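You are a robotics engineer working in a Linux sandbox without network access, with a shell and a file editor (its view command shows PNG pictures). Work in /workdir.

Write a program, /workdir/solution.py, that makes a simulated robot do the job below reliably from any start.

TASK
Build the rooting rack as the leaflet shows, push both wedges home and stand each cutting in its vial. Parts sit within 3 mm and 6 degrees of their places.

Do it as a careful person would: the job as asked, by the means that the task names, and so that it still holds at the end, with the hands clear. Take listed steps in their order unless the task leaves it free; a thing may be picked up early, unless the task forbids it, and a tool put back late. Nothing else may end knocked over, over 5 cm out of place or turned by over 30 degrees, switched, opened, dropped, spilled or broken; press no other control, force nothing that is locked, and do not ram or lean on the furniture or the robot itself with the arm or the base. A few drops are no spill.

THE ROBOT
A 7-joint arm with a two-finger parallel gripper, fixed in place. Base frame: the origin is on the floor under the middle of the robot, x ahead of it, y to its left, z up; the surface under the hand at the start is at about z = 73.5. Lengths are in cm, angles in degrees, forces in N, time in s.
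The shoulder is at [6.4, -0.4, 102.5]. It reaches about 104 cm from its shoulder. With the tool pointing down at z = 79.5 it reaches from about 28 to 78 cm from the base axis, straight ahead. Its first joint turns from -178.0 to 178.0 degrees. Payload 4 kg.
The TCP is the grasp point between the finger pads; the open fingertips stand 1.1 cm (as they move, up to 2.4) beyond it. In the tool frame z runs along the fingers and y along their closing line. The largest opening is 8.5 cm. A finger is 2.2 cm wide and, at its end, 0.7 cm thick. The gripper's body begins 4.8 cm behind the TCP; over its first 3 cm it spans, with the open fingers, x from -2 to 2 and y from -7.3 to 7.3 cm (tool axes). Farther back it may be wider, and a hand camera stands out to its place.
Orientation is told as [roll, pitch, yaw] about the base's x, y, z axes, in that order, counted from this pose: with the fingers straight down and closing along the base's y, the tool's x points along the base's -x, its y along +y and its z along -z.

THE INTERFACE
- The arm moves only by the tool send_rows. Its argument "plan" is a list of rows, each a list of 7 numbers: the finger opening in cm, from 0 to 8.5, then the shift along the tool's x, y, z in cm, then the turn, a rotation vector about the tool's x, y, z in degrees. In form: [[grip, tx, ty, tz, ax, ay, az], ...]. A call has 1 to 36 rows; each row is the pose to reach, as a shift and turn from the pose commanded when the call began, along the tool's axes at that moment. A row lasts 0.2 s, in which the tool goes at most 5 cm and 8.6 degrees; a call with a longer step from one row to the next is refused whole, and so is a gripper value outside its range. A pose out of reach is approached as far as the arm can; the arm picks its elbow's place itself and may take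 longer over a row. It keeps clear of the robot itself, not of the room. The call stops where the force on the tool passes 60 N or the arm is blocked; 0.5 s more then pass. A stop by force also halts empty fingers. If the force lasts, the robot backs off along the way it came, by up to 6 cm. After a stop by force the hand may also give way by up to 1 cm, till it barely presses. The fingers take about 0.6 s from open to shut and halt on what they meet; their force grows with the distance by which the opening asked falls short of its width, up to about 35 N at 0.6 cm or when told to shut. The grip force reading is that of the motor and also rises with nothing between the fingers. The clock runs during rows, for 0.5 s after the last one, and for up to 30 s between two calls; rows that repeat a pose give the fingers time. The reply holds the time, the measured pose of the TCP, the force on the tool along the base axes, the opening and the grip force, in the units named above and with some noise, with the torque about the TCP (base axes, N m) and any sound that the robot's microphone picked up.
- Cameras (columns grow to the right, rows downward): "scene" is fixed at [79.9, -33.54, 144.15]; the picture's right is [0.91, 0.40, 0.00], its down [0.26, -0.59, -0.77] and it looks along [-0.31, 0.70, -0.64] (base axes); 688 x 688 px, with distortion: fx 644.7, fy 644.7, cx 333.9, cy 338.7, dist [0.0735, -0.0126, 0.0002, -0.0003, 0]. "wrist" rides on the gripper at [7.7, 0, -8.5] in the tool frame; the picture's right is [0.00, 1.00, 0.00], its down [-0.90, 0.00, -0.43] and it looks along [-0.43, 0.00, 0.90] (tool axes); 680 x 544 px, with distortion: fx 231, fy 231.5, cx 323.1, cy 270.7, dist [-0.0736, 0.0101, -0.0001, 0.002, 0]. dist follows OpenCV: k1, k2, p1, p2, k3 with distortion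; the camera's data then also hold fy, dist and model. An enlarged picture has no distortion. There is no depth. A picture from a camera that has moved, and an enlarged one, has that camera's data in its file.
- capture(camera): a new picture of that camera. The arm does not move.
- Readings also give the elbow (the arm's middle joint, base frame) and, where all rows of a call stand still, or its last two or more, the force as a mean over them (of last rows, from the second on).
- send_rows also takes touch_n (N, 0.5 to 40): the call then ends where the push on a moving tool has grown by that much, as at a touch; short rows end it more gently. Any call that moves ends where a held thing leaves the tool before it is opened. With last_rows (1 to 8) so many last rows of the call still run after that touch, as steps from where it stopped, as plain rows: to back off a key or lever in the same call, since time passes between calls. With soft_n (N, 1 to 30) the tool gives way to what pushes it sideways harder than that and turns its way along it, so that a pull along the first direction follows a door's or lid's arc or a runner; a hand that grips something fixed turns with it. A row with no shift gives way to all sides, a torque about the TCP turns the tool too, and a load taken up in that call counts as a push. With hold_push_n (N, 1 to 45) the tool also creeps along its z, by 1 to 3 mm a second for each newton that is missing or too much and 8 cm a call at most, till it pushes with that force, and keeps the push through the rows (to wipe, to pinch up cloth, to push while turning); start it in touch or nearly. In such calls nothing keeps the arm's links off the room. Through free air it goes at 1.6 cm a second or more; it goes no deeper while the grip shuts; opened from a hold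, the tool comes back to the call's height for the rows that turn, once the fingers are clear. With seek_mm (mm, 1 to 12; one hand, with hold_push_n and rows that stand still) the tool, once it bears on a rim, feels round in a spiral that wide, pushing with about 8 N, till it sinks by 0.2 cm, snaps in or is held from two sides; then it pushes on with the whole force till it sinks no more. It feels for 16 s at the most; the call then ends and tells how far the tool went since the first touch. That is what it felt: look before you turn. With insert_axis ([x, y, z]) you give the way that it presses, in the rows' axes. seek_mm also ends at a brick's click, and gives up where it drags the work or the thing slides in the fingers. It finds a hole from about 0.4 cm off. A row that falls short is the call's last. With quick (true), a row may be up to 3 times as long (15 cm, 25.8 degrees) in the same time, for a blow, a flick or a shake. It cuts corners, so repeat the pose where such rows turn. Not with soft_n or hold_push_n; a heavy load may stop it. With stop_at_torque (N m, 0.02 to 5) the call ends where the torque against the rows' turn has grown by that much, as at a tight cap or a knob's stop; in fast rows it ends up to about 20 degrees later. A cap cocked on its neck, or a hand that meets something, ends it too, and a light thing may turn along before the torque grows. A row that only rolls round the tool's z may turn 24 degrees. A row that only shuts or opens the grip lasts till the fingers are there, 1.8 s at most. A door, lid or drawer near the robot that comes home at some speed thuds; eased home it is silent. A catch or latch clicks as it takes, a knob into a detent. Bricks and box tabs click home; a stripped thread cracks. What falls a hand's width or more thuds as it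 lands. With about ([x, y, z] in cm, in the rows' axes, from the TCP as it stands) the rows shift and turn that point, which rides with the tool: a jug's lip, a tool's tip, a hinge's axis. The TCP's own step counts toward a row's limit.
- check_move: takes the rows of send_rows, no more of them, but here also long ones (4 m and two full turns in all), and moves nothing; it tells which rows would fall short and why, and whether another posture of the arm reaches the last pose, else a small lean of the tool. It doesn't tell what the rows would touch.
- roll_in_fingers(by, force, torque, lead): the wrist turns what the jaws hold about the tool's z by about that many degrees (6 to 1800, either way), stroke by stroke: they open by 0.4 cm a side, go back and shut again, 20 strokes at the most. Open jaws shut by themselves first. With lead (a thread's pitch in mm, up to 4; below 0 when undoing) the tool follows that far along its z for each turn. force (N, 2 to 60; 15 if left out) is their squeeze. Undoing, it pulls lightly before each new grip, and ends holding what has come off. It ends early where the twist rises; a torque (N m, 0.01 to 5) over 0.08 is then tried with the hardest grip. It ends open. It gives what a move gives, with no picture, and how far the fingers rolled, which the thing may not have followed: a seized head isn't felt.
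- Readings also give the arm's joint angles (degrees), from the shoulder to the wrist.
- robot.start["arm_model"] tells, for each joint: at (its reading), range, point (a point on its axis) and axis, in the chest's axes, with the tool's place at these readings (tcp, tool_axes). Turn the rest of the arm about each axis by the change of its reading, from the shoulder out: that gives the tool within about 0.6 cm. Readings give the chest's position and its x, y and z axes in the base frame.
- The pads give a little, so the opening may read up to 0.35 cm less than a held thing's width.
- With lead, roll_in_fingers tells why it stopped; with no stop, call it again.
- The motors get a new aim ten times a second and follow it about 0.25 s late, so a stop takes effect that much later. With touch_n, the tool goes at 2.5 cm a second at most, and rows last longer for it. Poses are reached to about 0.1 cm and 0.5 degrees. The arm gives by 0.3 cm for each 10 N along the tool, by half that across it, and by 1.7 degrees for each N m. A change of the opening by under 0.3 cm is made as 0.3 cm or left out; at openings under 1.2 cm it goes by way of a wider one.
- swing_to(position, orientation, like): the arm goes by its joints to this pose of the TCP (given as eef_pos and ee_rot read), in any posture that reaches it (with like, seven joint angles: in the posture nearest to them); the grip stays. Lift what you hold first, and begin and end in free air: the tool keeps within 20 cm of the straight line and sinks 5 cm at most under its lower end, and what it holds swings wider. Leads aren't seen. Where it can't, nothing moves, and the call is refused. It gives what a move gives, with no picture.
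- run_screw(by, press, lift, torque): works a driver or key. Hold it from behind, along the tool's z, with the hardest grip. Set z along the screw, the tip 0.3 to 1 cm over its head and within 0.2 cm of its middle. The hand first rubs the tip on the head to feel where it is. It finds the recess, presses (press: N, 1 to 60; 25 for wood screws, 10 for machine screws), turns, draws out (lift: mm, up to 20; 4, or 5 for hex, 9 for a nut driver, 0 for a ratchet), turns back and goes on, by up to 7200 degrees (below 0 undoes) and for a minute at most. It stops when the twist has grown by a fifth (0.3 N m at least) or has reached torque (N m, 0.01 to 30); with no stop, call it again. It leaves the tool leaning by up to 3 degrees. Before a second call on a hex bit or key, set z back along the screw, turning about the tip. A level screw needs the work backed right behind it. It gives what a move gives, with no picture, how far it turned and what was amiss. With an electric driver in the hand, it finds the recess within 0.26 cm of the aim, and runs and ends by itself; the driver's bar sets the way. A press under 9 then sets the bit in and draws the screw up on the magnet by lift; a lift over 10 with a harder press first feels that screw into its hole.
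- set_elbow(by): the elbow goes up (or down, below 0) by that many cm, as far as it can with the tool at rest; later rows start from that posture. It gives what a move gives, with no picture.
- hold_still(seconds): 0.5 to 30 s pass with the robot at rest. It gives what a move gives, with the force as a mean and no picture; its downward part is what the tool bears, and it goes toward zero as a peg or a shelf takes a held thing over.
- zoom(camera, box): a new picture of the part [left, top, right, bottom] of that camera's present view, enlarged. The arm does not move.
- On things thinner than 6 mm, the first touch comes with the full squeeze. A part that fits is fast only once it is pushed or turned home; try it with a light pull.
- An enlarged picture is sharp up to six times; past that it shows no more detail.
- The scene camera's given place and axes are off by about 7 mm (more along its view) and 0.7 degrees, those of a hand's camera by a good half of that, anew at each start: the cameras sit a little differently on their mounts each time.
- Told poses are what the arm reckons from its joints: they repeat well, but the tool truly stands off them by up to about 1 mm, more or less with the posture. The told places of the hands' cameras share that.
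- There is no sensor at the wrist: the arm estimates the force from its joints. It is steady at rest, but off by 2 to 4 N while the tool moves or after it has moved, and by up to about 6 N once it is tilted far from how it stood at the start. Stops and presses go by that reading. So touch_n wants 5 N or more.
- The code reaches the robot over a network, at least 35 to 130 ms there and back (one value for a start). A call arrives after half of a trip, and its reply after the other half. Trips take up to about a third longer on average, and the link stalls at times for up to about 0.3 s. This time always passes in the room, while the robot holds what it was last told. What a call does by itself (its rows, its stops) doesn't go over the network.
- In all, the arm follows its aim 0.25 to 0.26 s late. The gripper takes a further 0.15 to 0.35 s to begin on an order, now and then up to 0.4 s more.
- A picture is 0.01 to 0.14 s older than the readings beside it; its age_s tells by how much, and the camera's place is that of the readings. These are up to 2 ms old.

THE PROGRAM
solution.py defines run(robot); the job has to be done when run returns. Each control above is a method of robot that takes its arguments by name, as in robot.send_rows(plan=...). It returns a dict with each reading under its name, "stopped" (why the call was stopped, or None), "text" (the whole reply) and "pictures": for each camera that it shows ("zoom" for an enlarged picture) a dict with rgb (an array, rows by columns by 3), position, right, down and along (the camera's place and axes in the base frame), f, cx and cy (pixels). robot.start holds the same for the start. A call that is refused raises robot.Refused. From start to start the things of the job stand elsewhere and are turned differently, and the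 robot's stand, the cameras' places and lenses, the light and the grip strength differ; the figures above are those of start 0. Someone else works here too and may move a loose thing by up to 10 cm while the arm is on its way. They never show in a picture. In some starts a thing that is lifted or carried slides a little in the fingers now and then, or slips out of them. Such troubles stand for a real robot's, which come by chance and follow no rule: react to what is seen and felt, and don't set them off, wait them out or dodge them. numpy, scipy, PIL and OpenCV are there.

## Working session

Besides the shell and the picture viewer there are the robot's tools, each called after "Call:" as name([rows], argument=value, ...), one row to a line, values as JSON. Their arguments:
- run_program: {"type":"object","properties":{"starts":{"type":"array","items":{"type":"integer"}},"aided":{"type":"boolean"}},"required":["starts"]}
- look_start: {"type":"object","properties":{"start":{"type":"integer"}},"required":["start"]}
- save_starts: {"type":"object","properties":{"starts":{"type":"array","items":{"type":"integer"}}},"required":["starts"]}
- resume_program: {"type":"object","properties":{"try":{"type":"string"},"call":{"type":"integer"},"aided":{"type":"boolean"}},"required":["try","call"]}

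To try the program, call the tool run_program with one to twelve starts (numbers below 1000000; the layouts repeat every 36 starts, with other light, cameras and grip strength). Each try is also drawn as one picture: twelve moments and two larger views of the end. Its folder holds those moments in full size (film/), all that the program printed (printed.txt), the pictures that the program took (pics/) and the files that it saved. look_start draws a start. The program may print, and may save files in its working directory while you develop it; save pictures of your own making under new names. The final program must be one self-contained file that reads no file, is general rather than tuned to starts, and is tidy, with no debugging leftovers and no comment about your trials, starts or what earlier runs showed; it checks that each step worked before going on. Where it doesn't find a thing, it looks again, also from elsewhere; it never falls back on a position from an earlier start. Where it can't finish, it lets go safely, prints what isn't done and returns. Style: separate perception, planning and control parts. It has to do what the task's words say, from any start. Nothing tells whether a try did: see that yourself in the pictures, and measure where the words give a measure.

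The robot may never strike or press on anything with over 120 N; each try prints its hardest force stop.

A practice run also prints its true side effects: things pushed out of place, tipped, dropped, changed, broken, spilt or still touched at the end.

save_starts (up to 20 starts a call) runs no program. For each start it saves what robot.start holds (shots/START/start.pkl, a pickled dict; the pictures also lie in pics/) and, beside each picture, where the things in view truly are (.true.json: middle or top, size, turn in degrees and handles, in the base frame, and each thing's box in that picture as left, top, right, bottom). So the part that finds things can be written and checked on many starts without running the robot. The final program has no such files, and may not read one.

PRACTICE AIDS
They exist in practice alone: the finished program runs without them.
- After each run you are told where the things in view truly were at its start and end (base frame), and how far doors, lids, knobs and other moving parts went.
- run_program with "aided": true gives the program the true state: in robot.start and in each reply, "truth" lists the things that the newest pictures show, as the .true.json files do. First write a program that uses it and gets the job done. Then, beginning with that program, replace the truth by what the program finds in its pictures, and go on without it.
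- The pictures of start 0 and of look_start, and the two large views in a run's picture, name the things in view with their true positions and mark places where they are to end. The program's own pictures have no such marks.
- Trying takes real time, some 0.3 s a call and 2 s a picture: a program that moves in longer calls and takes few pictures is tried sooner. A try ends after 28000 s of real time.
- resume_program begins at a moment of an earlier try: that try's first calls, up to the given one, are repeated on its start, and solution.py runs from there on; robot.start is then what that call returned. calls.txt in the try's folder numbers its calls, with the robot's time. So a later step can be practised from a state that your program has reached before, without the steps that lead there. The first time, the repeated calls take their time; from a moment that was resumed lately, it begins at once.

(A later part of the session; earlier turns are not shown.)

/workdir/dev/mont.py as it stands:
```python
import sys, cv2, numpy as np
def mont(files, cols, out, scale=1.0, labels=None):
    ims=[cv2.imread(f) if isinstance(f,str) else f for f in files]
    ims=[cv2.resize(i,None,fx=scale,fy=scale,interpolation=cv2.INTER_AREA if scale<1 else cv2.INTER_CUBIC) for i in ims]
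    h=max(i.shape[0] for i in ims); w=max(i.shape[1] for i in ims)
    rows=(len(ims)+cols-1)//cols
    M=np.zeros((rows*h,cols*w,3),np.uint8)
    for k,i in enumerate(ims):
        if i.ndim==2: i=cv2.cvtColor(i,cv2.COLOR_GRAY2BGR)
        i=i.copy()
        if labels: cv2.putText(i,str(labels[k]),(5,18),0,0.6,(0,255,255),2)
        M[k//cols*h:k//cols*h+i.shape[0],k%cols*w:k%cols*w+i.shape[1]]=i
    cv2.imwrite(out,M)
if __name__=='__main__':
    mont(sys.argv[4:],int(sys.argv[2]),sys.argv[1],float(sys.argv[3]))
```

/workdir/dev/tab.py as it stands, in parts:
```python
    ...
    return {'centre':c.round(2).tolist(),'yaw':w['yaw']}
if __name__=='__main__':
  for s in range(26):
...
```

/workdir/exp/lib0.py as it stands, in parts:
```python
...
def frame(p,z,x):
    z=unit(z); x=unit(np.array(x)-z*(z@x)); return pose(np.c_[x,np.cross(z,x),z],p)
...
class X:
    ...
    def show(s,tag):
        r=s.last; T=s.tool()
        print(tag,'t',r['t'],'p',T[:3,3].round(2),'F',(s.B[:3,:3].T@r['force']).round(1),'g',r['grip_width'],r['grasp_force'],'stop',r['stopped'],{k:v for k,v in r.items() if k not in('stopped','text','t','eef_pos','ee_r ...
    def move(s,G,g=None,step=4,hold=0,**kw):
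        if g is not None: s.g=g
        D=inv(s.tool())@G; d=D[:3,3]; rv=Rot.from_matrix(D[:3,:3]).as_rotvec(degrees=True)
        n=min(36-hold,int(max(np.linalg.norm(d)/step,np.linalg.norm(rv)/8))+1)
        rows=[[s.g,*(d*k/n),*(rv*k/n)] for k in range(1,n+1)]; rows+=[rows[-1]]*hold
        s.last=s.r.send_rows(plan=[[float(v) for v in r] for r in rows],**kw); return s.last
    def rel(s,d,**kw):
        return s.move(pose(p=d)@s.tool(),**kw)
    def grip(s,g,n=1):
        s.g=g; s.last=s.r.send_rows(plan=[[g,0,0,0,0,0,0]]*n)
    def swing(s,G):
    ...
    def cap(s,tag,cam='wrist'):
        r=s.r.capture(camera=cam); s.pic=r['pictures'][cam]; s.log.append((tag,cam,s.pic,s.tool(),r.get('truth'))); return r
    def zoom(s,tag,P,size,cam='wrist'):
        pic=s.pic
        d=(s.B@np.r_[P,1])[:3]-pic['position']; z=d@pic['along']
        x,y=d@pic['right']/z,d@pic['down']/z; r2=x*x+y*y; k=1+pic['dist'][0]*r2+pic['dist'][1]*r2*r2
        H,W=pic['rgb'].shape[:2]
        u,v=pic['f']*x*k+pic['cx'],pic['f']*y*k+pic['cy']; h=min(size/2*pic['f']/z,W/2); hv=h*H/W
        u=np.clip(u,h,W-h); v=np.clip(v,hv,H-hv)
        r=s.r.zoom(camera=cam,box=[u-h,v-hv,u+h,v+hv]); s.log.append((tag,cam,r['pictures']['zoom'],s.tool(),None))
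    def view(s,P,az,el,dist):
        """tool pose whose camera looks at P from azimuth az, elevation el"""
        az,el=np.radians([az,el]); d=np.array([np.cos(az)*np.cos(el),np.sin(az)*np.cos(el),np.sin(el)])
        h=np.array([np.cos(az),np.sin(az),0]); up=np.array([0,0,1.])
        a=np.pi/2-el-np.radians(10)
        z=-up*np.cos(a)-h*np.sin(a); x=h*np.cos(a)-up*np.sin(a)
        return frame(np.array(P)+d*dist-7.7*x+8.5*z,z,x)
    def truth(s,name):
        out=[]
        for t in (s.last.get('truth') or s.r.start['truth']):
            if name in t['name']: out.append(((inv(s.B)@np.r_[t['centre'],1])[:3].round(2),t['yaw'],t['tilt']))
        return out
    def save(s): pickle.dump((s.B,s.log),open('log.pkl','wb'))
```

View /workdir/view/a.png

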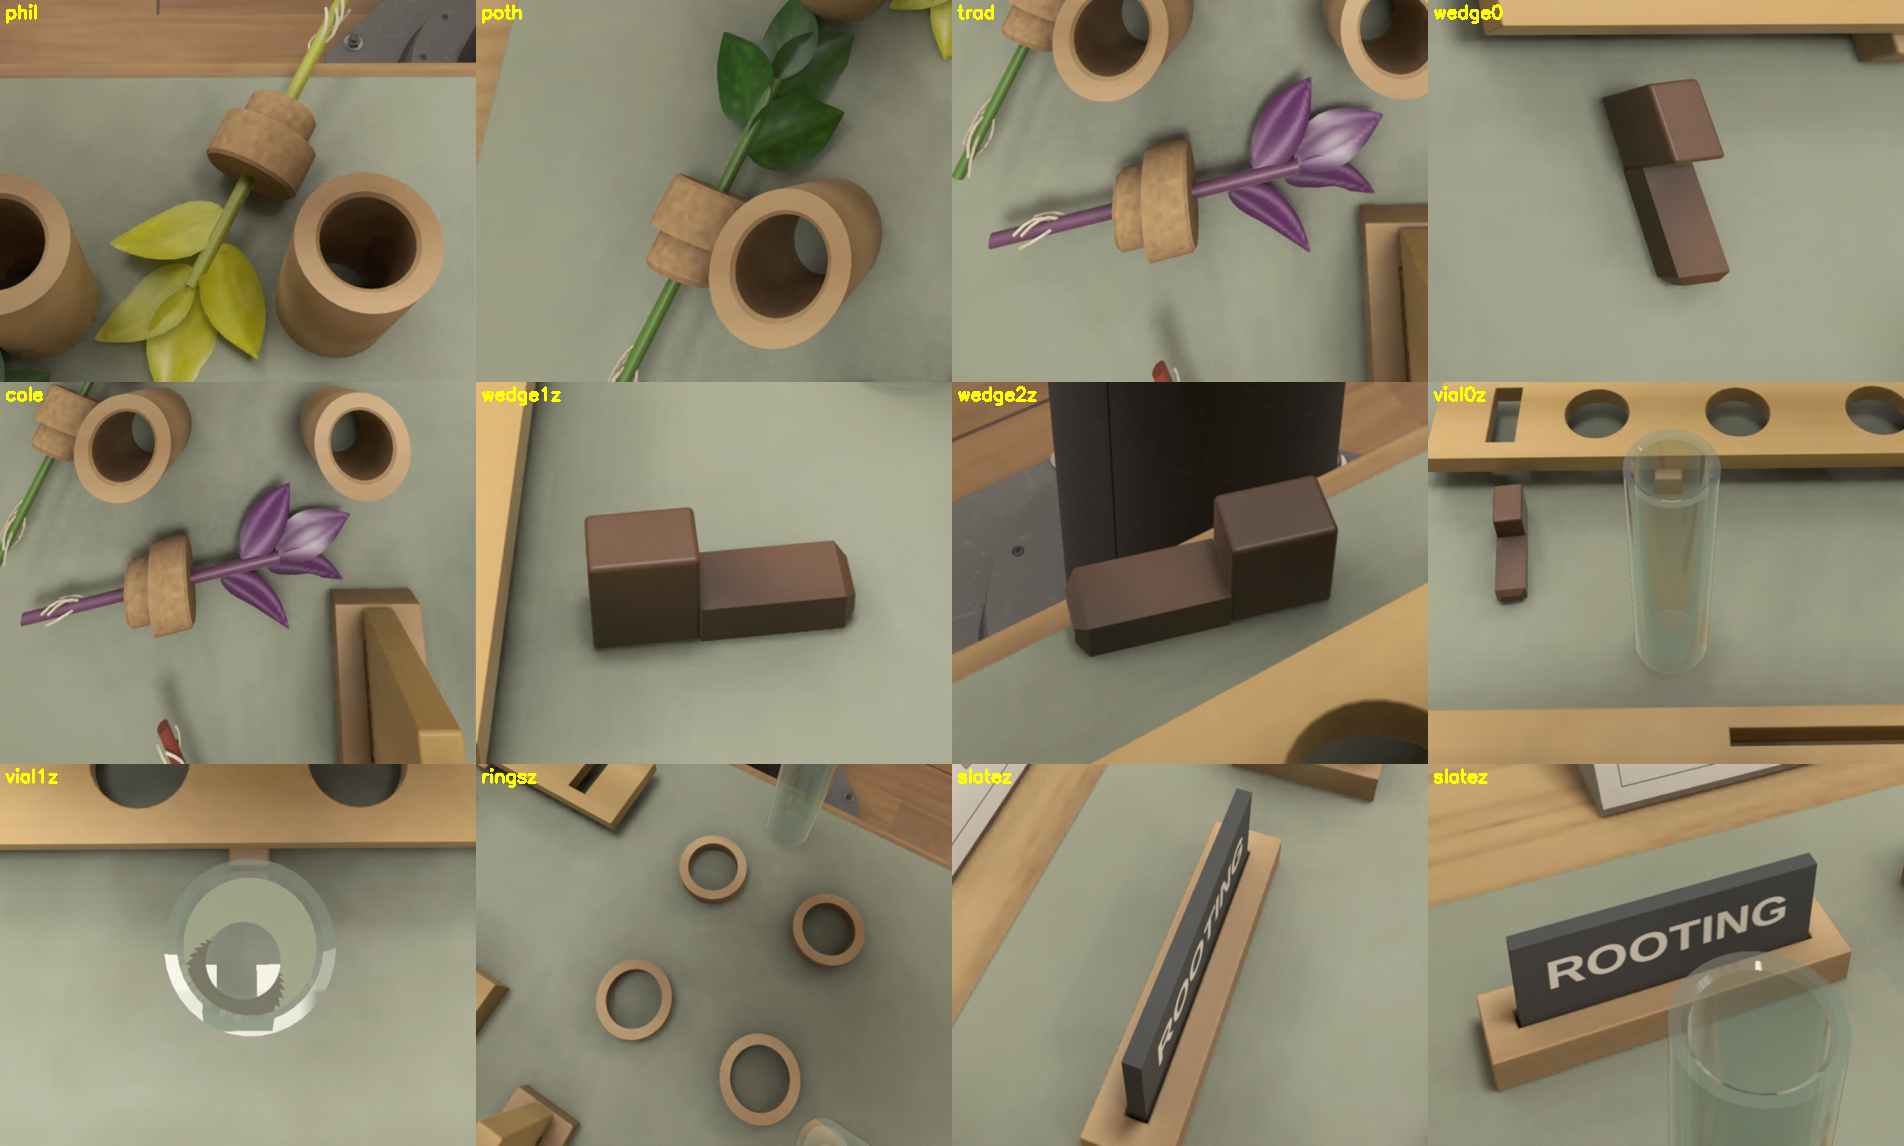

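```bash
cd /workdir; cat > dev/meas.py <<'EOF'
import pickle, numpy as np, cv2, sys
from scipy.spatial.transform import Rotation as Rot
from scipy.ndimage import gaussian_filter1d
inv=np.linalg.inv
def pose(R=np.eye(3),p=(0,0,0)):
    T=np.eye(4); T[:3,:3]=R; T[:3,3]=p; return T
def twist(x): return pose(Rot.from_rotvec(x[3:6],degrees=True).as_matrix(),x[:3])
def ap(T,P): return P@T[:3,:3].T+T[:3,3]
class V:
    def __init__(s,pic,B,tag=''):
        s.im=pic['rgb'].astype(np.float32); s.f=np.array([pic['f'],pic.get('fy',pic['f'])]); s.c=np.array([pic['cx'],pic['cy']]); s.dist=pic.get('dist'); s.tag=tag
        s.T=inv(B)@pose(Rot.from_matrix(np.c_[pic['right'],pic['down'],pic['along']]).as_matrix(),pic['position'])
    def px(s,P,off=0):
        xy=P[...,:2]/P[...,2:]
        if s.dist is not None:
            k1,k2,p1,p2,k3=s.dist; x,y=xy[...,0],xy[...,1]; r=x*x+y*y; k=1+r*(k1+r*(k2+r*k3))
            xy=np.stack([x*k+2*p1*x*y+p2*(r+2*x*x),y*k+p1*(r+2*y*y)+2*p2*x*y],-1)
        return xy*s.f+s.c+off
def line(a,b,n=None,m=0.15):
    a,b=np.array(a,float),np.array(b,float); L=np.linalg.norm(b-a)
    t=np.linspace(m,1-m,n*7).reshape(n,7,1); return a+t*(b-a)
def rect(cx,cy,z,w,h,nw,nh):
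    P=[(cx-w/2,cy-h/2,z),(cx+w/2,cy-h/2,z),(cx+w/2,cy+h/2,z),(cx-w/2,cy+h/2,z)]
    return np.concatenate([line(P[i],P[(i+1)%4],(nw,nh)[i%2],0.15 if (nw,nh)[i%2]<5 else 0.03) for i in range(4)])
def circ(cx,cy,z,r,n=10):
    a=np.linspace(0,2*np.pi,n*7,endpoint=False).reshape(n,7); return np.stack([cx+r*np.cos(a),cy+r*np.sin(a),z+0*a],-1)
def solve(views,model,par,prior,reaches=(0.6,0.4,0.25,0.15,0.1,0.07,0.07),verbose=True,minstr=1.0):
    names=list(prior); x=np.array([par[k] for k in names],float); x0=x.copy(); sg=np.array([prior[k] for k in names])
    def P(x): return {**par,**dict(zip(names,x))}
    for rc in reaches:
        A=[];b=[]
        for v in views:
            C,off=model(P(x),v); uv=v.px(C,off); t=np.gradient(uv,axis=1); n=t[...,::-1]*[1,-1]; n/=np.linalg.norm(n,axis=-1,keepdims=True)+1e-9
            sc=v.f[0]/np.median(C[...,2]); R=max(3,int(rc*sc)); s=np.arange(-R-3,R+3.01,.5)
            g=(uv[:,:,None]+n[:,:,None]*s[:,None]).astype(np.float32); N,K,S,_=g.shape
            pr=cv2.remap(v.im,g.reshape(N*K,S,2),None,cv2.INTER_LINEAR).reshape(N,K,S,3).mean(1)
            r=np.linalg.norm(gaussian_filter1d(pr,2,axis=1,order=1),axis=2)[:,5:-5]; s=s[5:-5]
            k=np.clip((r*np.exp(-(s/R)**2/2)).argmax(1),1,len(s)-2); i=np.arange(N)
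            for _ in range(3): k=np.clip(k+(r[i,k+1]>r[i,k])-1*(r[i,k-1]>r[i,k]),1,len(s)-2)
            d=s[k]+.5*np.clip((r[i,k-1]-r[i,k+1])/(2*(r[i,k-1]-2*r[i,k]+r[i,k+1])-1e-9),-1,1)
            H,W=v.im.shape[:2]; ok=(uv.min(1)>R).all(1)&(uv.max(1)<[W-R,H-R]).all(1)&(r[i,k]>minstr)&(C[:,:,2].min(1)>1)
            J=np.stack([(((lambda c:v.px(*c))(model(P(x+e*1e-3),v))-uv)*n).sum(-1).mean(1)/1e-3 for e in np.eye(len(x))],1)
            w=ok/(1+(d/(R/2.5))**2)/sc/0.02
            A.append(J*w[:,None]); b.append(d*w); v.res=(uv,n,d,ok,sc)
        A=np.concatenate(A+[np.diag(1/sg)]); b=np.concatenate(b+[(x0-x)/sg]); x+=np.linalg.lstsq(A,b,rcond=None)[0]
    sd=np.sqrt(np.diag(inv(A.T@A)))
    if verbose:
        print(' '.join(f'{k}={a:.3f}({e:.3f})' for k,a,e in zip(names,x,sd)))
        print('res mm',[round(10*np.median(np.abs(v.res[2][v.res[3]]))/v.res[4],2) for v in views])
    return P(x)
def draw(v,sc=1):
    im=cv2.resize(np.ascontiguousarray(v.im[...,::-1]).astype(np.uint8),None,fx=sc,fy=sc)
    uv,n,d,ok,_=v.res
    for c,o in zip(uv,ok):
        if np.abs(c).max()<5000: cv2.polylines(im,[(((c+.5)*sc-.5)*16).astype(np.int32)],False,(255,0,0) if o else (0,0,255),1,cv2.LINE_AA,4)
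    return im
def load(run):
    B,log=pickle.load(open(f'runs/{run}/log.pkl','rb')); return [V(p,B,tag) for tag,cam,p,T,_ in log if cam=='wrist']
def cam(p,v): return inv(v.T@twist([p['c%d'%i] for i in range(6)]))@twist([p['bx'],p['by'],p['bz'],0,0,p['byaw']])
EOF
cat > dev/m1.py <<'EOF'
import sys; sys.path.insert(0,'dev')
from meas import *; from mont import mont
vs=[v for v in load('005_start10')]
def model(p,v):
    E=[rect(0,0,2,p['L'],p['W'],16,5),rect(0,p['sy'],2,p['sl'],p['sw'],6,1)]
    for s in (-1,1):
        E+=[rect(s*p['mx'],p['my'],2,p['mw'],p['ml'],1,3),circ(s*p['h1'],p['my'],2,p['hr']),circ(s*p['h2'],p['my'],2,p['hr'])]
    E+=[rect(0,p['ry'],p['rz'],p['rL'],p['rW'],16,3)]
    for s in (-1,1):
        E+=[rect(s*p['mx'],p['ry'],p['rz'],p['rmw'],p['rml'],1,3),circ(s*p['h1'],p['ry'],p['rz'],p['rhr']),circ(s*p['h2'],p['ry'],p['rz'],p['rhr'])]
    return ap(cam(p,v),np.concatenate(E)),np.array([p['ou'],p['ov']])
par=dict(bx=0,by=0,bz=0,byaw=0,c0=0,c1=0,c2=0,c3=0,c4=0,c5=0,ou=0,ov=0,L=34,W=9,sy=-3.2,sl=9.3,sw=.7,mx=14,my=0,mw=1.45,ml=3.9,h1=3.2,h2=9.6,hr=1.55,ry=-17.5,rz=2.2,rL=34,rW=5,rmw=1.5,rml=3.9,rhr=1.55)
rig=dict(bx=.3,by=.3,bz=.3,byaw=.3,c0=.5,c1=.5,c2=.5,c3=.5,c4=.5,c5=.5)
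al={**rig,**{k:.3 for k in par if k not in rig}}
p=solve(vs,model,par,al,reaches=(1,.8,.6,.4,.3,.2,.15,.1,.07,.07))
pickle.dump(p,open('dev/cal10.pkl','wb'))
mont([draw(v) for v in vs if v.tag in('baseL90','baseR0','railL180','cal45')],2,'view/a.png')
EOF
python3 dev/m1.py
```

```text
bx=-0.095(0.001) by=-0.086(0.001) bz=0.062(0.015) byaw=0.006(0.005) c0=0.163(0.003) c1=-0.109(0.009) c2=0.659(0.013) c3=0.046(0.006) c4=-0.224(0.005) c5=0.327(0.005) ou=-0.510(0.014) ov=-0.463(0.015) L=33.987(0.004) W=8.971(0.002) sy=-3.236(0.002) sl=9.087(0.007) sw=0.000(0.003) mx=13.800(0.001) my=-0.004(0.001) mw=1.278(0.003) ml=3.270(0.005) h1=3.199(0.001) h2=9.595(0.001) hr=1.465(0.001) ry=-17.498(0.002) rz=2.235(0.002) rL=33.951(0.006) rW=5.002(0.002) rmw=1.253(0.003) rml=3.239(0.006) rhr=1.459(0.001)
res mm [np.float64(0.14), np.float64(0.09), np.float64(0.12), np.float64(0.12), np.float64(0.1), np.float64(0.07), np.float64(0.04), np.float64(0.1), np.float64(0.16), np.float64(0.08), np.float64(0.2), np.float64(0.05), np.float64(0.09), np.float64(0.08), np.float64(0.05), np.float64(0.06), np.float64(0.13), np.float64(0.11), np.float64(0.07), np.float64(0.06), np.float64(0.17), np.float64(0.11), np.float64(0.12), np.float64(0.1), np.float64(0.14), np.float64(0.09), np.float64(0.11), np.float64(0.12), np.float64(0.24), np.float64(0.08), np.float64(0.13), np.float64(0.12), np.float64(0.23)]
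```

View /workdir/view/a.png

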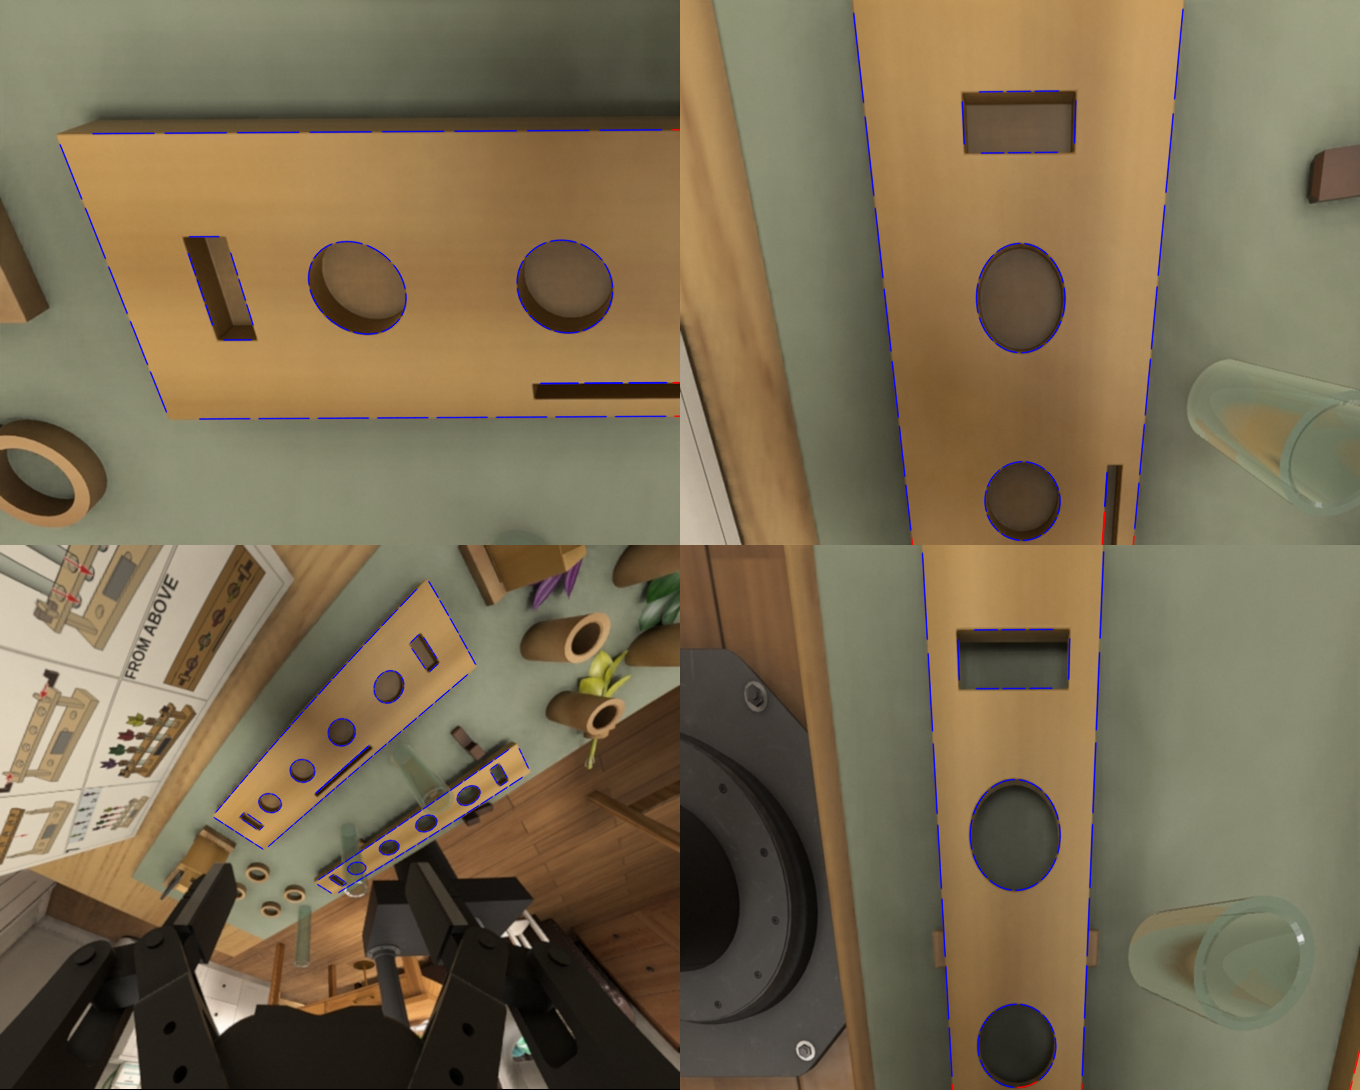

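```bash
cd /workdir; cat > dev/m2.py <<'EOF'
import sys; sys.path.insert(0,'dev')
from meas import *; from mont import mont
p0=pickle.load(open('dev/cal10.pkl','rb'))
vs=load('005_start10'); v2=load('006_start10')
OFF=np.array([-.5,-.5])
def mk(f): return lambda p,v:(ap(cam(p,v),np.concatenate(f(p,v))),OFF)
def go(views,f,pr,**kw):
    p=solve(views,mk(f),{**p0,**{k:a for k,(a,b) in pr.items()}},{k:b for k,(a,b) in pr.items()},verbose=False,**kw)
    print({k:round(float(p[k]),3) for k in pr}); return p
if __name__=='__main__':
    go([v for v in vs if 'base' in v.tag],lambda p,v:[rect(0,p['sy'],2,p['sl'],p['sw'],6,1)],dict(sy=(-3.5,.2),sl=(9.1,.2),sw=(.58,.1)),reaches=(.2,.1,.07))
    # ortho mosaics at several heights
    ims=[]
    for z,vv in ((1.2,[v for v in v2 if v.tag=='rings'][0]),(5.4,[v for v in v2 if v.tag=='cut0'][0])):
        x0=-45 if z<2 else 5
        X,Y=np.meshgrid(np.arange(x0,x0+40,.05),np.arange(12,-26,-.05)); P=np.stack([X,Y,0*X+z],-1)
        uv=vv.px(ap(cam(p0,vv),P),OFF).astype(np.float32); im=np.ascontiguousarray(cv2.remap(vv.im,uv,None,1)[...,::-1].astype(np.uint8))
        for x in range(x0,x0+40,5): cv2.line(im,((x-x0)*20,0),((x-x0)*20,760),(255,255,0)); cv2.putText(im,str(x),((x-x0)*20,12),0,.5,(0,0,255))
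        for y in range(10,-26,-5): cv2.line(im,(0,(12-y)*20),(800,(12-y)*20),(255,255,0)); cv2.putText(im,str(y),(0,(12-y)*20),0,.5,(0,0,255))
        ims.append(im)
    mont(ims,2,'view/a.png')
EOF
python3 dev/m2.py
cat > exp/e3.py <<'EOF'
def run(robot):
    x=X(robot); x.B=x.B@pose(p=[-.095,-.086,.062])
    x.rel([0,0,3])
    def look(tag,P,az,el,d,size):
        G=x.view(P,az,el,d)
        if x.swing(G):
            x.rel([0,0,0],hold=1); x.cap(tag); x.zoom(tag+'z',P,size)
    x.cap('sc','scene'); x.zoom('cheekS',[22.5,1.5,5],14,'scene')
    look('cheek1',[22.5,1.5,5],170,45,22,14)
    look('cheek2',[22.5,1.5,5],240,45,22,14)
    D=[0,0,-1]
    x.swing(frame([22.5,1.5,16],D,[0,1,0])); x.grip(3)
    x.move(frame([22.5,1.5,9.0],D,[0,1,0]),hold=1); x.move(frame([22.5,1.5,9.0],D,[0,1,0])); x.show('at')
    x.cap('pre'); x.zoom('prez',[22.5,1.5,6],14)
    x.grip(0); x.show('closed')
    x.rel([0,0,6],step=1.5); x.show('lifted')
    x.cap('held'); x.zoom('heldz',[22.5,1.5,12],14)
    x.cap('sc','scene'); x.zoom('heldS',[22.5,1.5,11],16,'scene'); x.zoom('holderS',[22.5,1.5,1],10,'scene')
    G=frame([13.8,0,12],D,[0,1,0]); x.move(pose(p=[0,0,3])@G); x.move(G,hold=1); x.move(G,hold=1); x.show('above')
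    x.cap('above'); x.zoom('abovez',[13.8,0,4],12)
    x.cap('sc','scene'); x.zoom('aboveS',[13.8,0,4],10,'scene')
    x.rel([0,0,-3.5],step=.3,touch_n=10); x.show('down'); print(x.last['text'])
    x.cap('down'); x.zoom('downz',[13.8,0,4],12); print(x.truth('cheek'))
    x.cap('sc','scene'); x.zoom('downS',[13.8,0,4],10,'scene')
    x.rel([0,0,0],hold=8,hold_push_n=25); x.show('push'); print(x.last['text']); print(x.truth('cheek'))
    x.cap('sc','scene'); x.zoom('pushS',[13.8,0,4],10,'scene'); print(x.truth('cheek'))
    x.rel([0,0,1.2],step=.15,touch_n=8); x.show('pull')
    x.save()
EOF
cat exp/lib0.py exp/e3.py > solution.py
```

```text
{'sy': -3.512, 'sl': 9.084, 'sw': 0.565}
```

View /workdir/view/a.png

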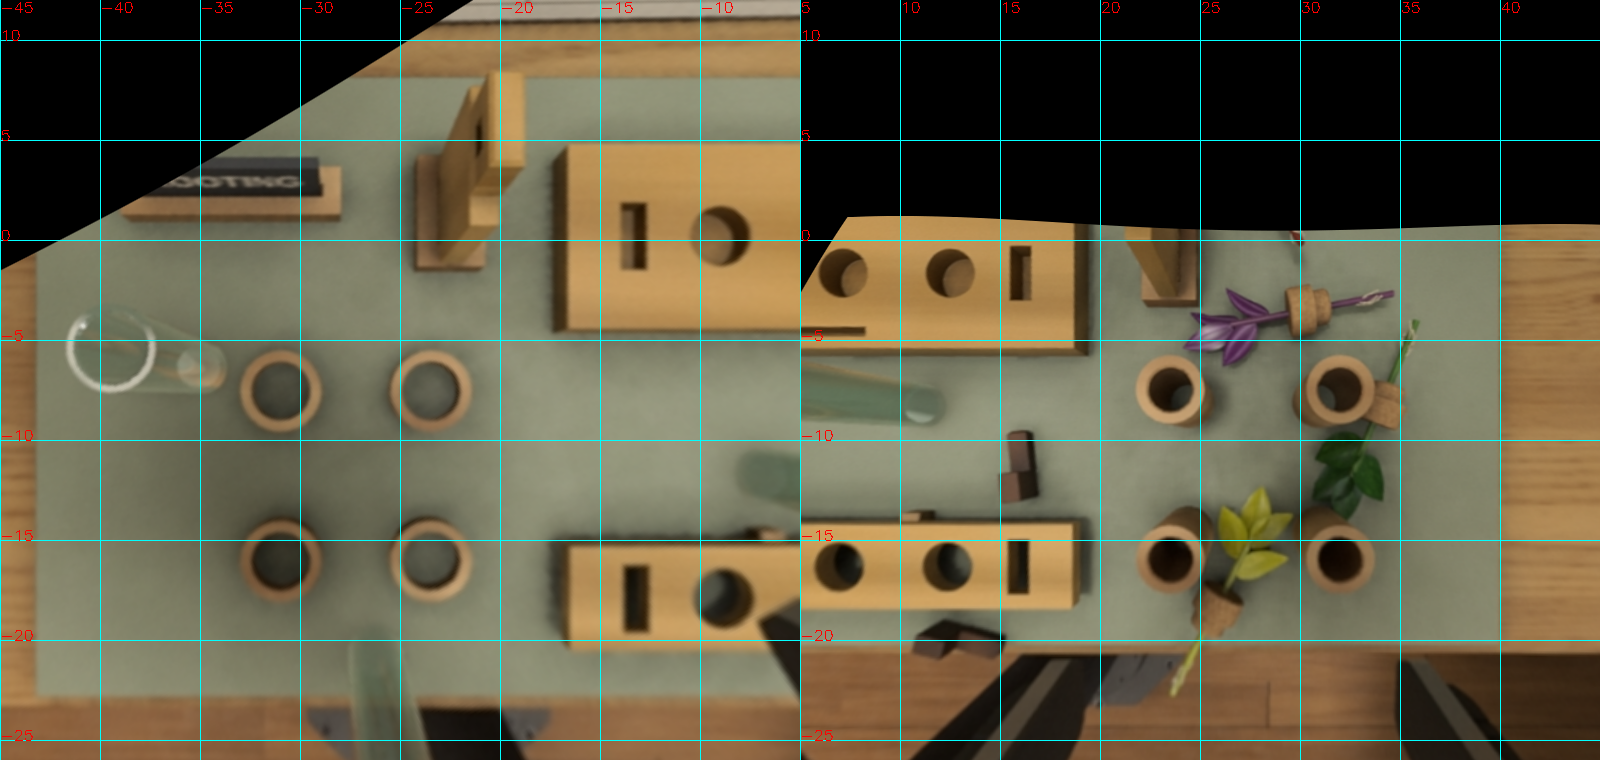

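Call:
run_program(starts=[10], aided=true)

```text
start 10: the program ran to its end; ended at 40 s after 40 calls; force stops 0; side effects: rack cheek1 is still touched; picture: runs/007_start10/film.png
truly, at the start (base frame, cm): side cheek middle [34.4, 50.0, 79.6], turned -45.0 degrees; locking wedge middle [39.9, 10.2, 75.4], turned -61.0 degrees; side cheek middle [66.2, 18.1, 79.6], turned -45.0 degrees; locking wedge middle [50.2, 15.7, 75.4], turned 51.0 degrees; top rail middle [36.9, 20.6, 76.1], turned -45.0 degrees; rooting vial middle [36.5, 29.0, 79.9], turned 161.0 degrees; tradescantia cutting middle [68.7, 10.4, 75.8], turned -126.0 degrees; rooting vial middle [19.9, 53.5, 79.9], turned -149.0 degrees; pothos cutting middle [67.7, 1.8, 75.8], turned -66.0 degrees; rooting vial middle [48.3, 23.0, 79.9], turned -50.0 degrees; coleus cutting middle [73.6, 18.1, 75.7], turned 158.0 degrees; rooting vial middle [15.8, 36.6, 79.9], turned -17.0 degrees; philodendron cutting middle [54.2, 1.0, 75.8], turned 107.0 degrees; slate sign middle [27.3, 58.4, 76.8], turned -45.0 degrees; work board middle [44.1, 27.9, 76.6], turned -45.0 degrees; rooting rack base middle [49.3, 33.0, 75.4], turned -45.0 degrees
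truly, at the end (base frame, cm): side cheek middle [34.4, 50.0, 79.6], turned -45.0 degrees; locking wedge middle [39.9, 10.2, 75.4], turned -61.0 degrees; side cheek middle [59.0, 23.2, 80.3], turned -45.0 degrees; locking wedge middle [50.2, 15.7, 75.4], turned 51.0 degrees; top rail middle [36.9, 20.6, 76.1], turned -45.0 degrees; rooting vial middle [36.5, 29.0, 79.9], turned 161.0 degrees; tradescantia cutting middle [68.7, 10.4, 75.8], turned -126.0 degrees; rooting vial middle [19.9, 53.5, 79.9], turned -149.0 degrees; pothos cutting middle [67.7, 1.8, 75.8], turned -66.0 degrees; rooting vial middle [48.3, 23.0, 79.9], turned -50.0 degrees; coleus cutting middle [73.7, 18.1, 75.7], turned 158.0 degrees; rooting vial middle [15.8, 36.6, 79.9], turned -17.0 degrees; philodendron cutting middle [54.2, 1.0, 75.8], turned 107.0 degrees; slate sign middle [27.3, 58.4, 76.8], turned -45.0 degrees; rooting rack base middle [49.3, 33.0, 75.4], turned -45.0 degrees; work board middle [44.1, 27.9, 76.6], turned -45.0 degrees
ng 2.3 5.6 [37.1, 47.6, -0.5, 66.8, 37.5, 71.6, 73.4] [ 18.  26.   0. 109.   8.  10. 170.] [15.4, 26.3, -2.8, 108.9, 14.7, 10.3, 163.7] [-0.02 -0.06  0.05] None
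swing 3.0 7.8 [15.4, 26.3, -2.8, 108.9, 14.7, 10.4, 163.6] [17. 50.  0. 54.  0. 75. 28.] [17.1, 50.4, 0.9, 54.1, -0.7, 75.7, 28.9] [-0.03  0.01 -0.01] None
at t 24.8 p [22.57  1.53  9.01] F [-1.3  1.8 -0.6] g 3.0 0.1 stop None {}
closed t 26.3 p [22.58  1.52  9.02] F [-1.1  1.8 -0.2] g 1.22 22.6 stop None {'mean force': [0.61, 1.93, -0.29]}
lifted t 27.7 p [22.55  1.49 15.06] F [-1.1  0.6 -2.2] g 1.22 22.9 stop None {}
above t 31.4 p [13.78  0.03 11.93] F [-0.9  1.6 -1.3] g 1.22 22.8 stop None {}
down t 34.6 p [1.378e+01 1.000e-02 9.680e+00] F [-0.8  1.3 -0.2] g 1.22 22.8 stop stopped in row 11: the force on the tool changed by as much as was asked; the commanded pose now lies on the row's line, as far along as the tool got {'stopped in row 11': "the force on the tool changed by as much as was asked; the commanded pose now lies on the row's line, as far along as the tool got"}
t: 34.6
eef_pos: [58.9, 23.24, 84.14]
ee_rot: [0.2, -0.2, -134.6]
force: [0.3, 1.5, -0.2]
torque: [-0.29, -0.01, -0.08]
grip_width: 1.22
grasp_force: 22.8
joint angles: [23.7, 47.1, -0.1, 73.6, 0.4, 59.4, 21.4]
elbow: [34.41, 11.91, 131.12]
joints allow a turn about the tool's z of: [230.0, -190.0]
chest position: [0.0, 0.01, 102.48]
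chest axes: [[1.0, 0.0, 0.0], [0.0, 1.0, 0.0], [0.0, 0.0, 1.0]]
stopped in row 11: the force on the tool changed by as much as was asked; the commanded pose now lies on the row's line, as far along as the tool got
[(array([-22.46,   1.61,   5.14]), -45.0, 0), (array([13.88,  0.05,  5.84]), -45.0, 0)]
push t 37.4 p [13.83  0.25  8.69] F [-3.3 -2.6 19.2] g 1.22 22.9 stop None {'mean force': [-4.39, 0.0, 17.03]}
t: 37.4
eef_pos: [59.1, 23.38, 83.15]
ee_rot: [0.2, 0.4, -134.6]
force: [-4.2, 0.5, 19.2]
mean force: [-4.39, 0.0, 17.03]
torque: [-0.14, 0.18, -0.1]
grip_width: 1.22
grasp_force: 22.9
joint angles: [23.5, 47.8, -0.3, 74.2, 0.3, 57.5, 21.5]
elbow: [34.77, 11.89, 130.7]
joints allow a turn about the tool's z of: [230.0, -190.0]
chest position: [-0.04, -0.01, 102.48]
chest axes: [[1.0, 0.0, 0.0005], [0.0, 1.0, 0.0002], [-0.0005, -0.0002, 1.0]]
[(array([-22.46,   1.61,   5.14]), -45.0, 0), (array([13.88,  0.05,  5.74]), -45.0, 0)]
[(array([-22.46,   1.61,   5.14]), -45.0, 0), (array([13.88,  0.05,  5.74]), -45.0, 0)]
pull t 39.8 p [13.81  0.19  8.7 ] F [-1.6  2.8  2.6] g 1.22 22.8 stop None {}
```

```bash
cd /workdir; cat > dev/showlog.py <<'EOF'
import sys; sys.path.insert(0,'dev')
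from mont import *
import pickle, glob
run=glob.glob('runs/'+sys.argv[1]+'*')[0]
B,log=pickle.load(open(run+'/log.pkl','rb'))
ims=[];lab=[]
want=sys.argv[4:]
for tag,cam,pic,T,_ in log:
    if (tag in want) if want else 'dist' not in pic:
        im=pic['rgb'][...,::-1]
        ims.append(np.ascontiguousarray(((im[:544]/255.)**0.8*255).astype(np.uint8)) if cam=='wrist' else cv2.resize(im,(544,544))); lab.append(tag)
print(lab)
mont(ims,int(sys.argv[2]),'view/a.png',float(sys.argv[3]),lab)
EOF
python3 dev/showlog.py 007 4 0.7
```

```text
['cheekS', 'cheek1z', 'cheek2z', 'prez', 'heldz', 'heldS', 'holderS', 'abovez', 'aboveS', 'downz', 'downS', 'pushS']
```

View /workdir/view/a.png

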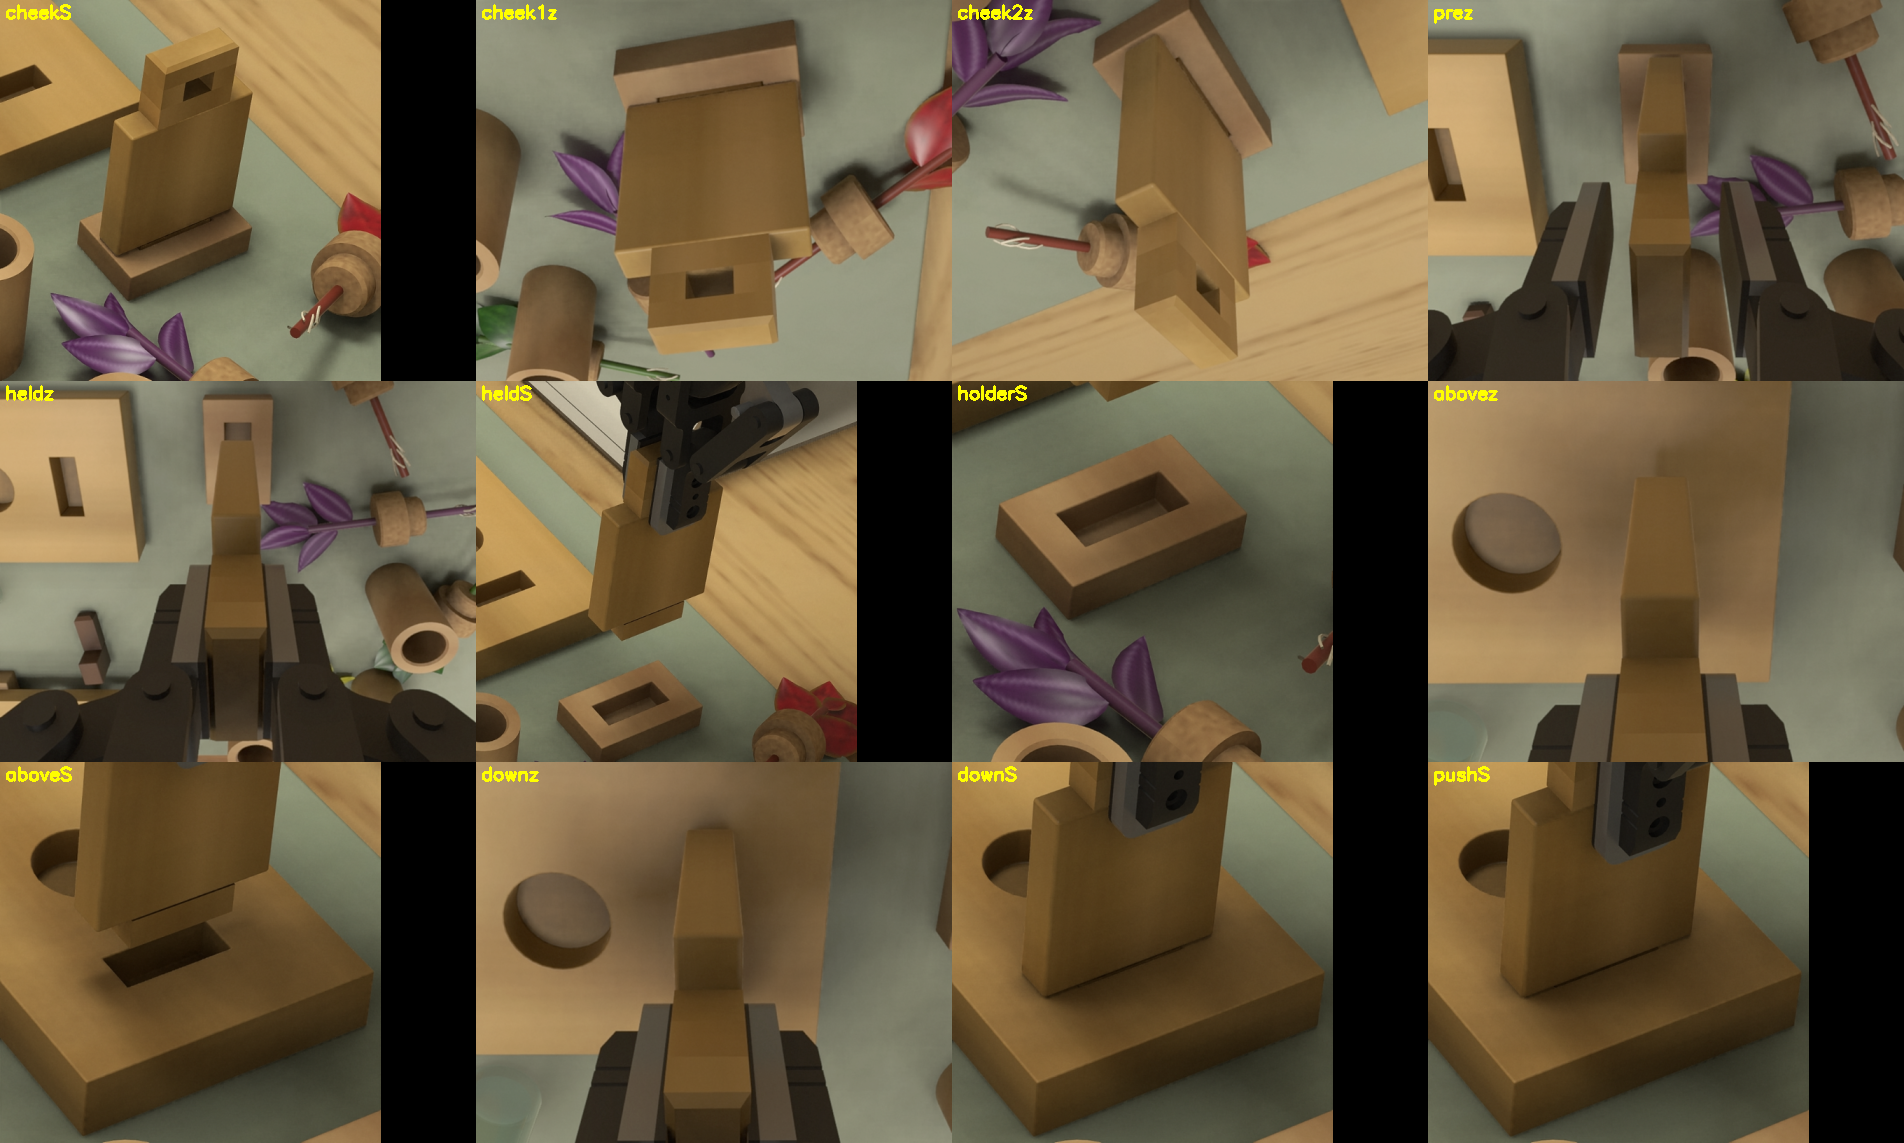

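```bash
cd /workdir; cat > dev/m3.py <<'EOF'
import sys; sys.path.insert(0,'dev')
from m2 import *
v3=load('007_start10')
for v in v3: v.T=pose(p=[-.095,-.086,.062])@v.T
g=lambda L,*t:[v for v in L if v.tag in t]
def cheek(p,v):
    x=22.5+p['x']-.6; y=1.5+p['y']; L=[]
    P=lambda a,z:(x,y+a,z)
    for s in (-1,1):
        L+=[line(P(s*p['w']/2,1.2),P(s*p['w']/2,p['sh']),4),line(P(s*p['tw']/2,p['sh']),P(s*p['tw']/2,9.6),2),line(P(s*p['w']/2,p['sh']),P(s*p['tw']/2,p['sh']),1),line(P(s*p['hw']/2,p['h0']),P(s*p['hw']/2,p['h1']),1)]
    L+=[line(P(-.6,p['h0']),P(.6,p['h0']),1),line(P(-.6,p['h1']),P(.6,p['h1']),1)]
    return L
p=go(g(v3,'cheek1z'),cheek,dict(x=(0,.001),y=(0,.1),w=(5.4,.1),sh=(7.2,.3),tw=(3.2,.1),hw=(1.28,.1),h0=(8.2,.3),h1=(9.0,.3)),reaches=(.3,.2,.1,.07,.05))
ims=[draw(g(v3,'cheek1z')[0])]
def rings(p,v): return [circ(p[f'x{i}'],p[f'y{j}'],p['z'],p[r]) for i in (0,1) for j in (0,1) for r in ('ri','ro')]
go(g(v2,'rings','ringsz','slate'),rings,dict(x0=(-31,.3),x1=(-23.5,.3),y0=(-7.5,.3),y1=(-16,.3),z=(1.2,.3),ri=(1.5,.1),ro=(2,.1)),reaches=(.2,.2,.1,.1))
go(g(v2,'cut0','cut0z','phil','poth','wedge1')+g(v3,'cheek1','cheek2'),rings,dict(x0=(32,.3),x1=(23.5,.3),y0=(-7.5,.3),y1=(-16,.3),z=(5.4,.3),ri=(1.1,.1),ro=(1.7,.1)),reaches=(.2,.2,.1,.1))
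# vial
def vial(p,v):
    C=inv(cam(p,v))[:3,3]; c=np.array([p['x'],p['y'],0]); d=(C-c)[:2]; D=np.linalg.norm(d); a=np.arctan2(d[1],d[0]); L=[circ(p['x'],p['y'],p['z'],p['ro']),circ(p['x'],p['y'],p['z'],p['ri'])]
    if D>3:
      for s in (-1,1):
        b=a+s*np.arccos(p['ro']/D); q=c+p['ro']*np.array([np.cos(b),np.sin(b),0]); L.append(line(q,q+[0,0,11],6))
    return L
go(g(v2,'vial0z','wedge1','vial1'),vial,dict(x=(6.35,.3),y=(-7.7,.3),z=(11,.01),ri=(1.15,.1),ro=(1.4,.1)),reaches=(.15,.1,.1,.05),minstr=.3); ims.append(draw(g(v2,'vial0z')[0]))
go(g(v2,'vial1z'),vial,dict(x=(-6.2,.3),y=(-11.8,.3),z=(11,.001),ri=(1.12,.1),ro=(1.4,.1)),reaches=(.15,.1,.1,.05),minstr=.3); ims.append(draw(g(v2,'vial1z')[0]))
def wedge(p,v):
    T=twist([p['x'],p['y'],0,0,0,p['a']]); h=-2.2+p['hl']
    L=[rect((h-2.2)/2,0,p['hz'],p['hl'],p['w'],1,1)]
    for s in (-1,1): L+=[line((h,s*p['w']/2,p['tz']),(1.9,s*p['w']/2,p['tz2']),2)]
    C=ap(inv(T),inv(cam(p,v))[:3,3]); s=np.sign(C[1])
    L+=[line((-2.2,s*p['w']/2,0),(-2.2,s*p['w']/2,2),2),line((h,s*p['w']/2,1),(h,s*p['w']/2,2),1),line((-2.2,s*p['w']/2,0),(1.9,s*p['w']/2,0),3)]
    return [ap(T,l) for l in L]
go(g(v2,'wedge1z','wedge0'),wedge,dict(x=(12.9,.3),y=(-11.6,.3),a=(96,3),hl=(1.6,.1),hz=(2,.1),w=(1.2,.1),tz=(.8,.1),tz2=(.8,.1)),reaches=(.2,.15,.1,.05)); ims.append(draw(g(v2,'wedge1z')[0]))
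def slate(p,v):
    return [rect(-33.5+p['x'],2.5+p['y'],p['z'],9,.5,5,1),line((-38,2.5-p['W']/2,p['hz']),(-29,2.5-p['W']/2,p['hz']),5),line((-38,2.5-p['W']/2,0),(-29,2.5-p['W']/2,0),5),line((-33.5+p['L']/2,1.5,p['hz']),(-33.5+p['L']/2,3.5,p['hz']),1),line((-33.5-p['L']/2,1.5,p['hz']),(-33.5-p['L']/2,3.5,p['hz']),1)]
go(g(v2,'slatez'),slate,dict(x=(0,.1),y=(0,.1),z=(4.4,.1),W=(2.3,.3),hz=(1.2,.2),L=(11,.3)),reaches=(.2,.15,.1,.05)); ims.append(draw(g(v2,'slatez')[1]))
# cutting, ortho at axis height
v=g(v2,'trad')[0]
s,t=np.meshgrid(np.arange(-7.5,7.5,.0167),np.arange(-4,4,.0167)); a=np.radians(-81-90); u=np.array([np.cos(a),np.sin(a)]); n=np.array([-u[1],u[0]])
P=np.stack([29.7+s*u[0]+t*n[0],-2.2+s*u[1]+t*n[1],1.4-s*.05],-1)
im=np.ascontiguousarray(cv2.remap(v.im,v.px(ap(cam(p0,v),P),OFF).astype(np.float32),None,1)[...,::-1].astype(np.uint8))
for k in range(15): cv2.line(im,(30+60*k,0),(30+60*k,480),(255,255,0)); cv2.putText(im,str(k-7),(30+60*k,12),0,.5,(0,0,255))
for k in range(8): cv2.line(im,(0,60*k),(900,60*k),(255,255,0))
cv2.imwrite('view/b.png',im)
mont(ims,3,'view/a.png',.85)
EOF
python3 dev/m3.py
```

```text
{'x': 0.0, 'y': 0.08, 'w': 5.384, 'sh': 7.297, 'tw': 3.23, 'hw': 1.27, 'h0': 8.447, 'h1': 9.216}
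{'x0': -30.975, 'x1': -23.473, 'y0': -7.533, 'y1': -16.046, 'z': 1.227, 'ri': 1.477, 'ro': 2.0}
{'x0': 31.99, 'x1': 23.499, 'y0': -7.454, 'y1': -15.959, 'z': 5.38, 'ri': 1.106, 'ro': 1.706}
{'x': 6.392, 'y': -7.706, 'z': 10.988, 'ri': 1.078, 'ro': 1.355}
{'x': -6.194, 'y': -11.826, 'z': 11.0, 'ri': 1.13, 'ro': 1.399}
{'x': 12.926, 'y': -11.487, 'a': 96.165, 'hl': 1.747, 'hz': 1.98, 'w': 1.177, 'tz': 0.788, 'tz2': 0.785}
{'x': 0.049, 'y': 0.006, 'z': 4.323, 'W': 2.421, 'hz': 1.206, 'L': 11.108}
```

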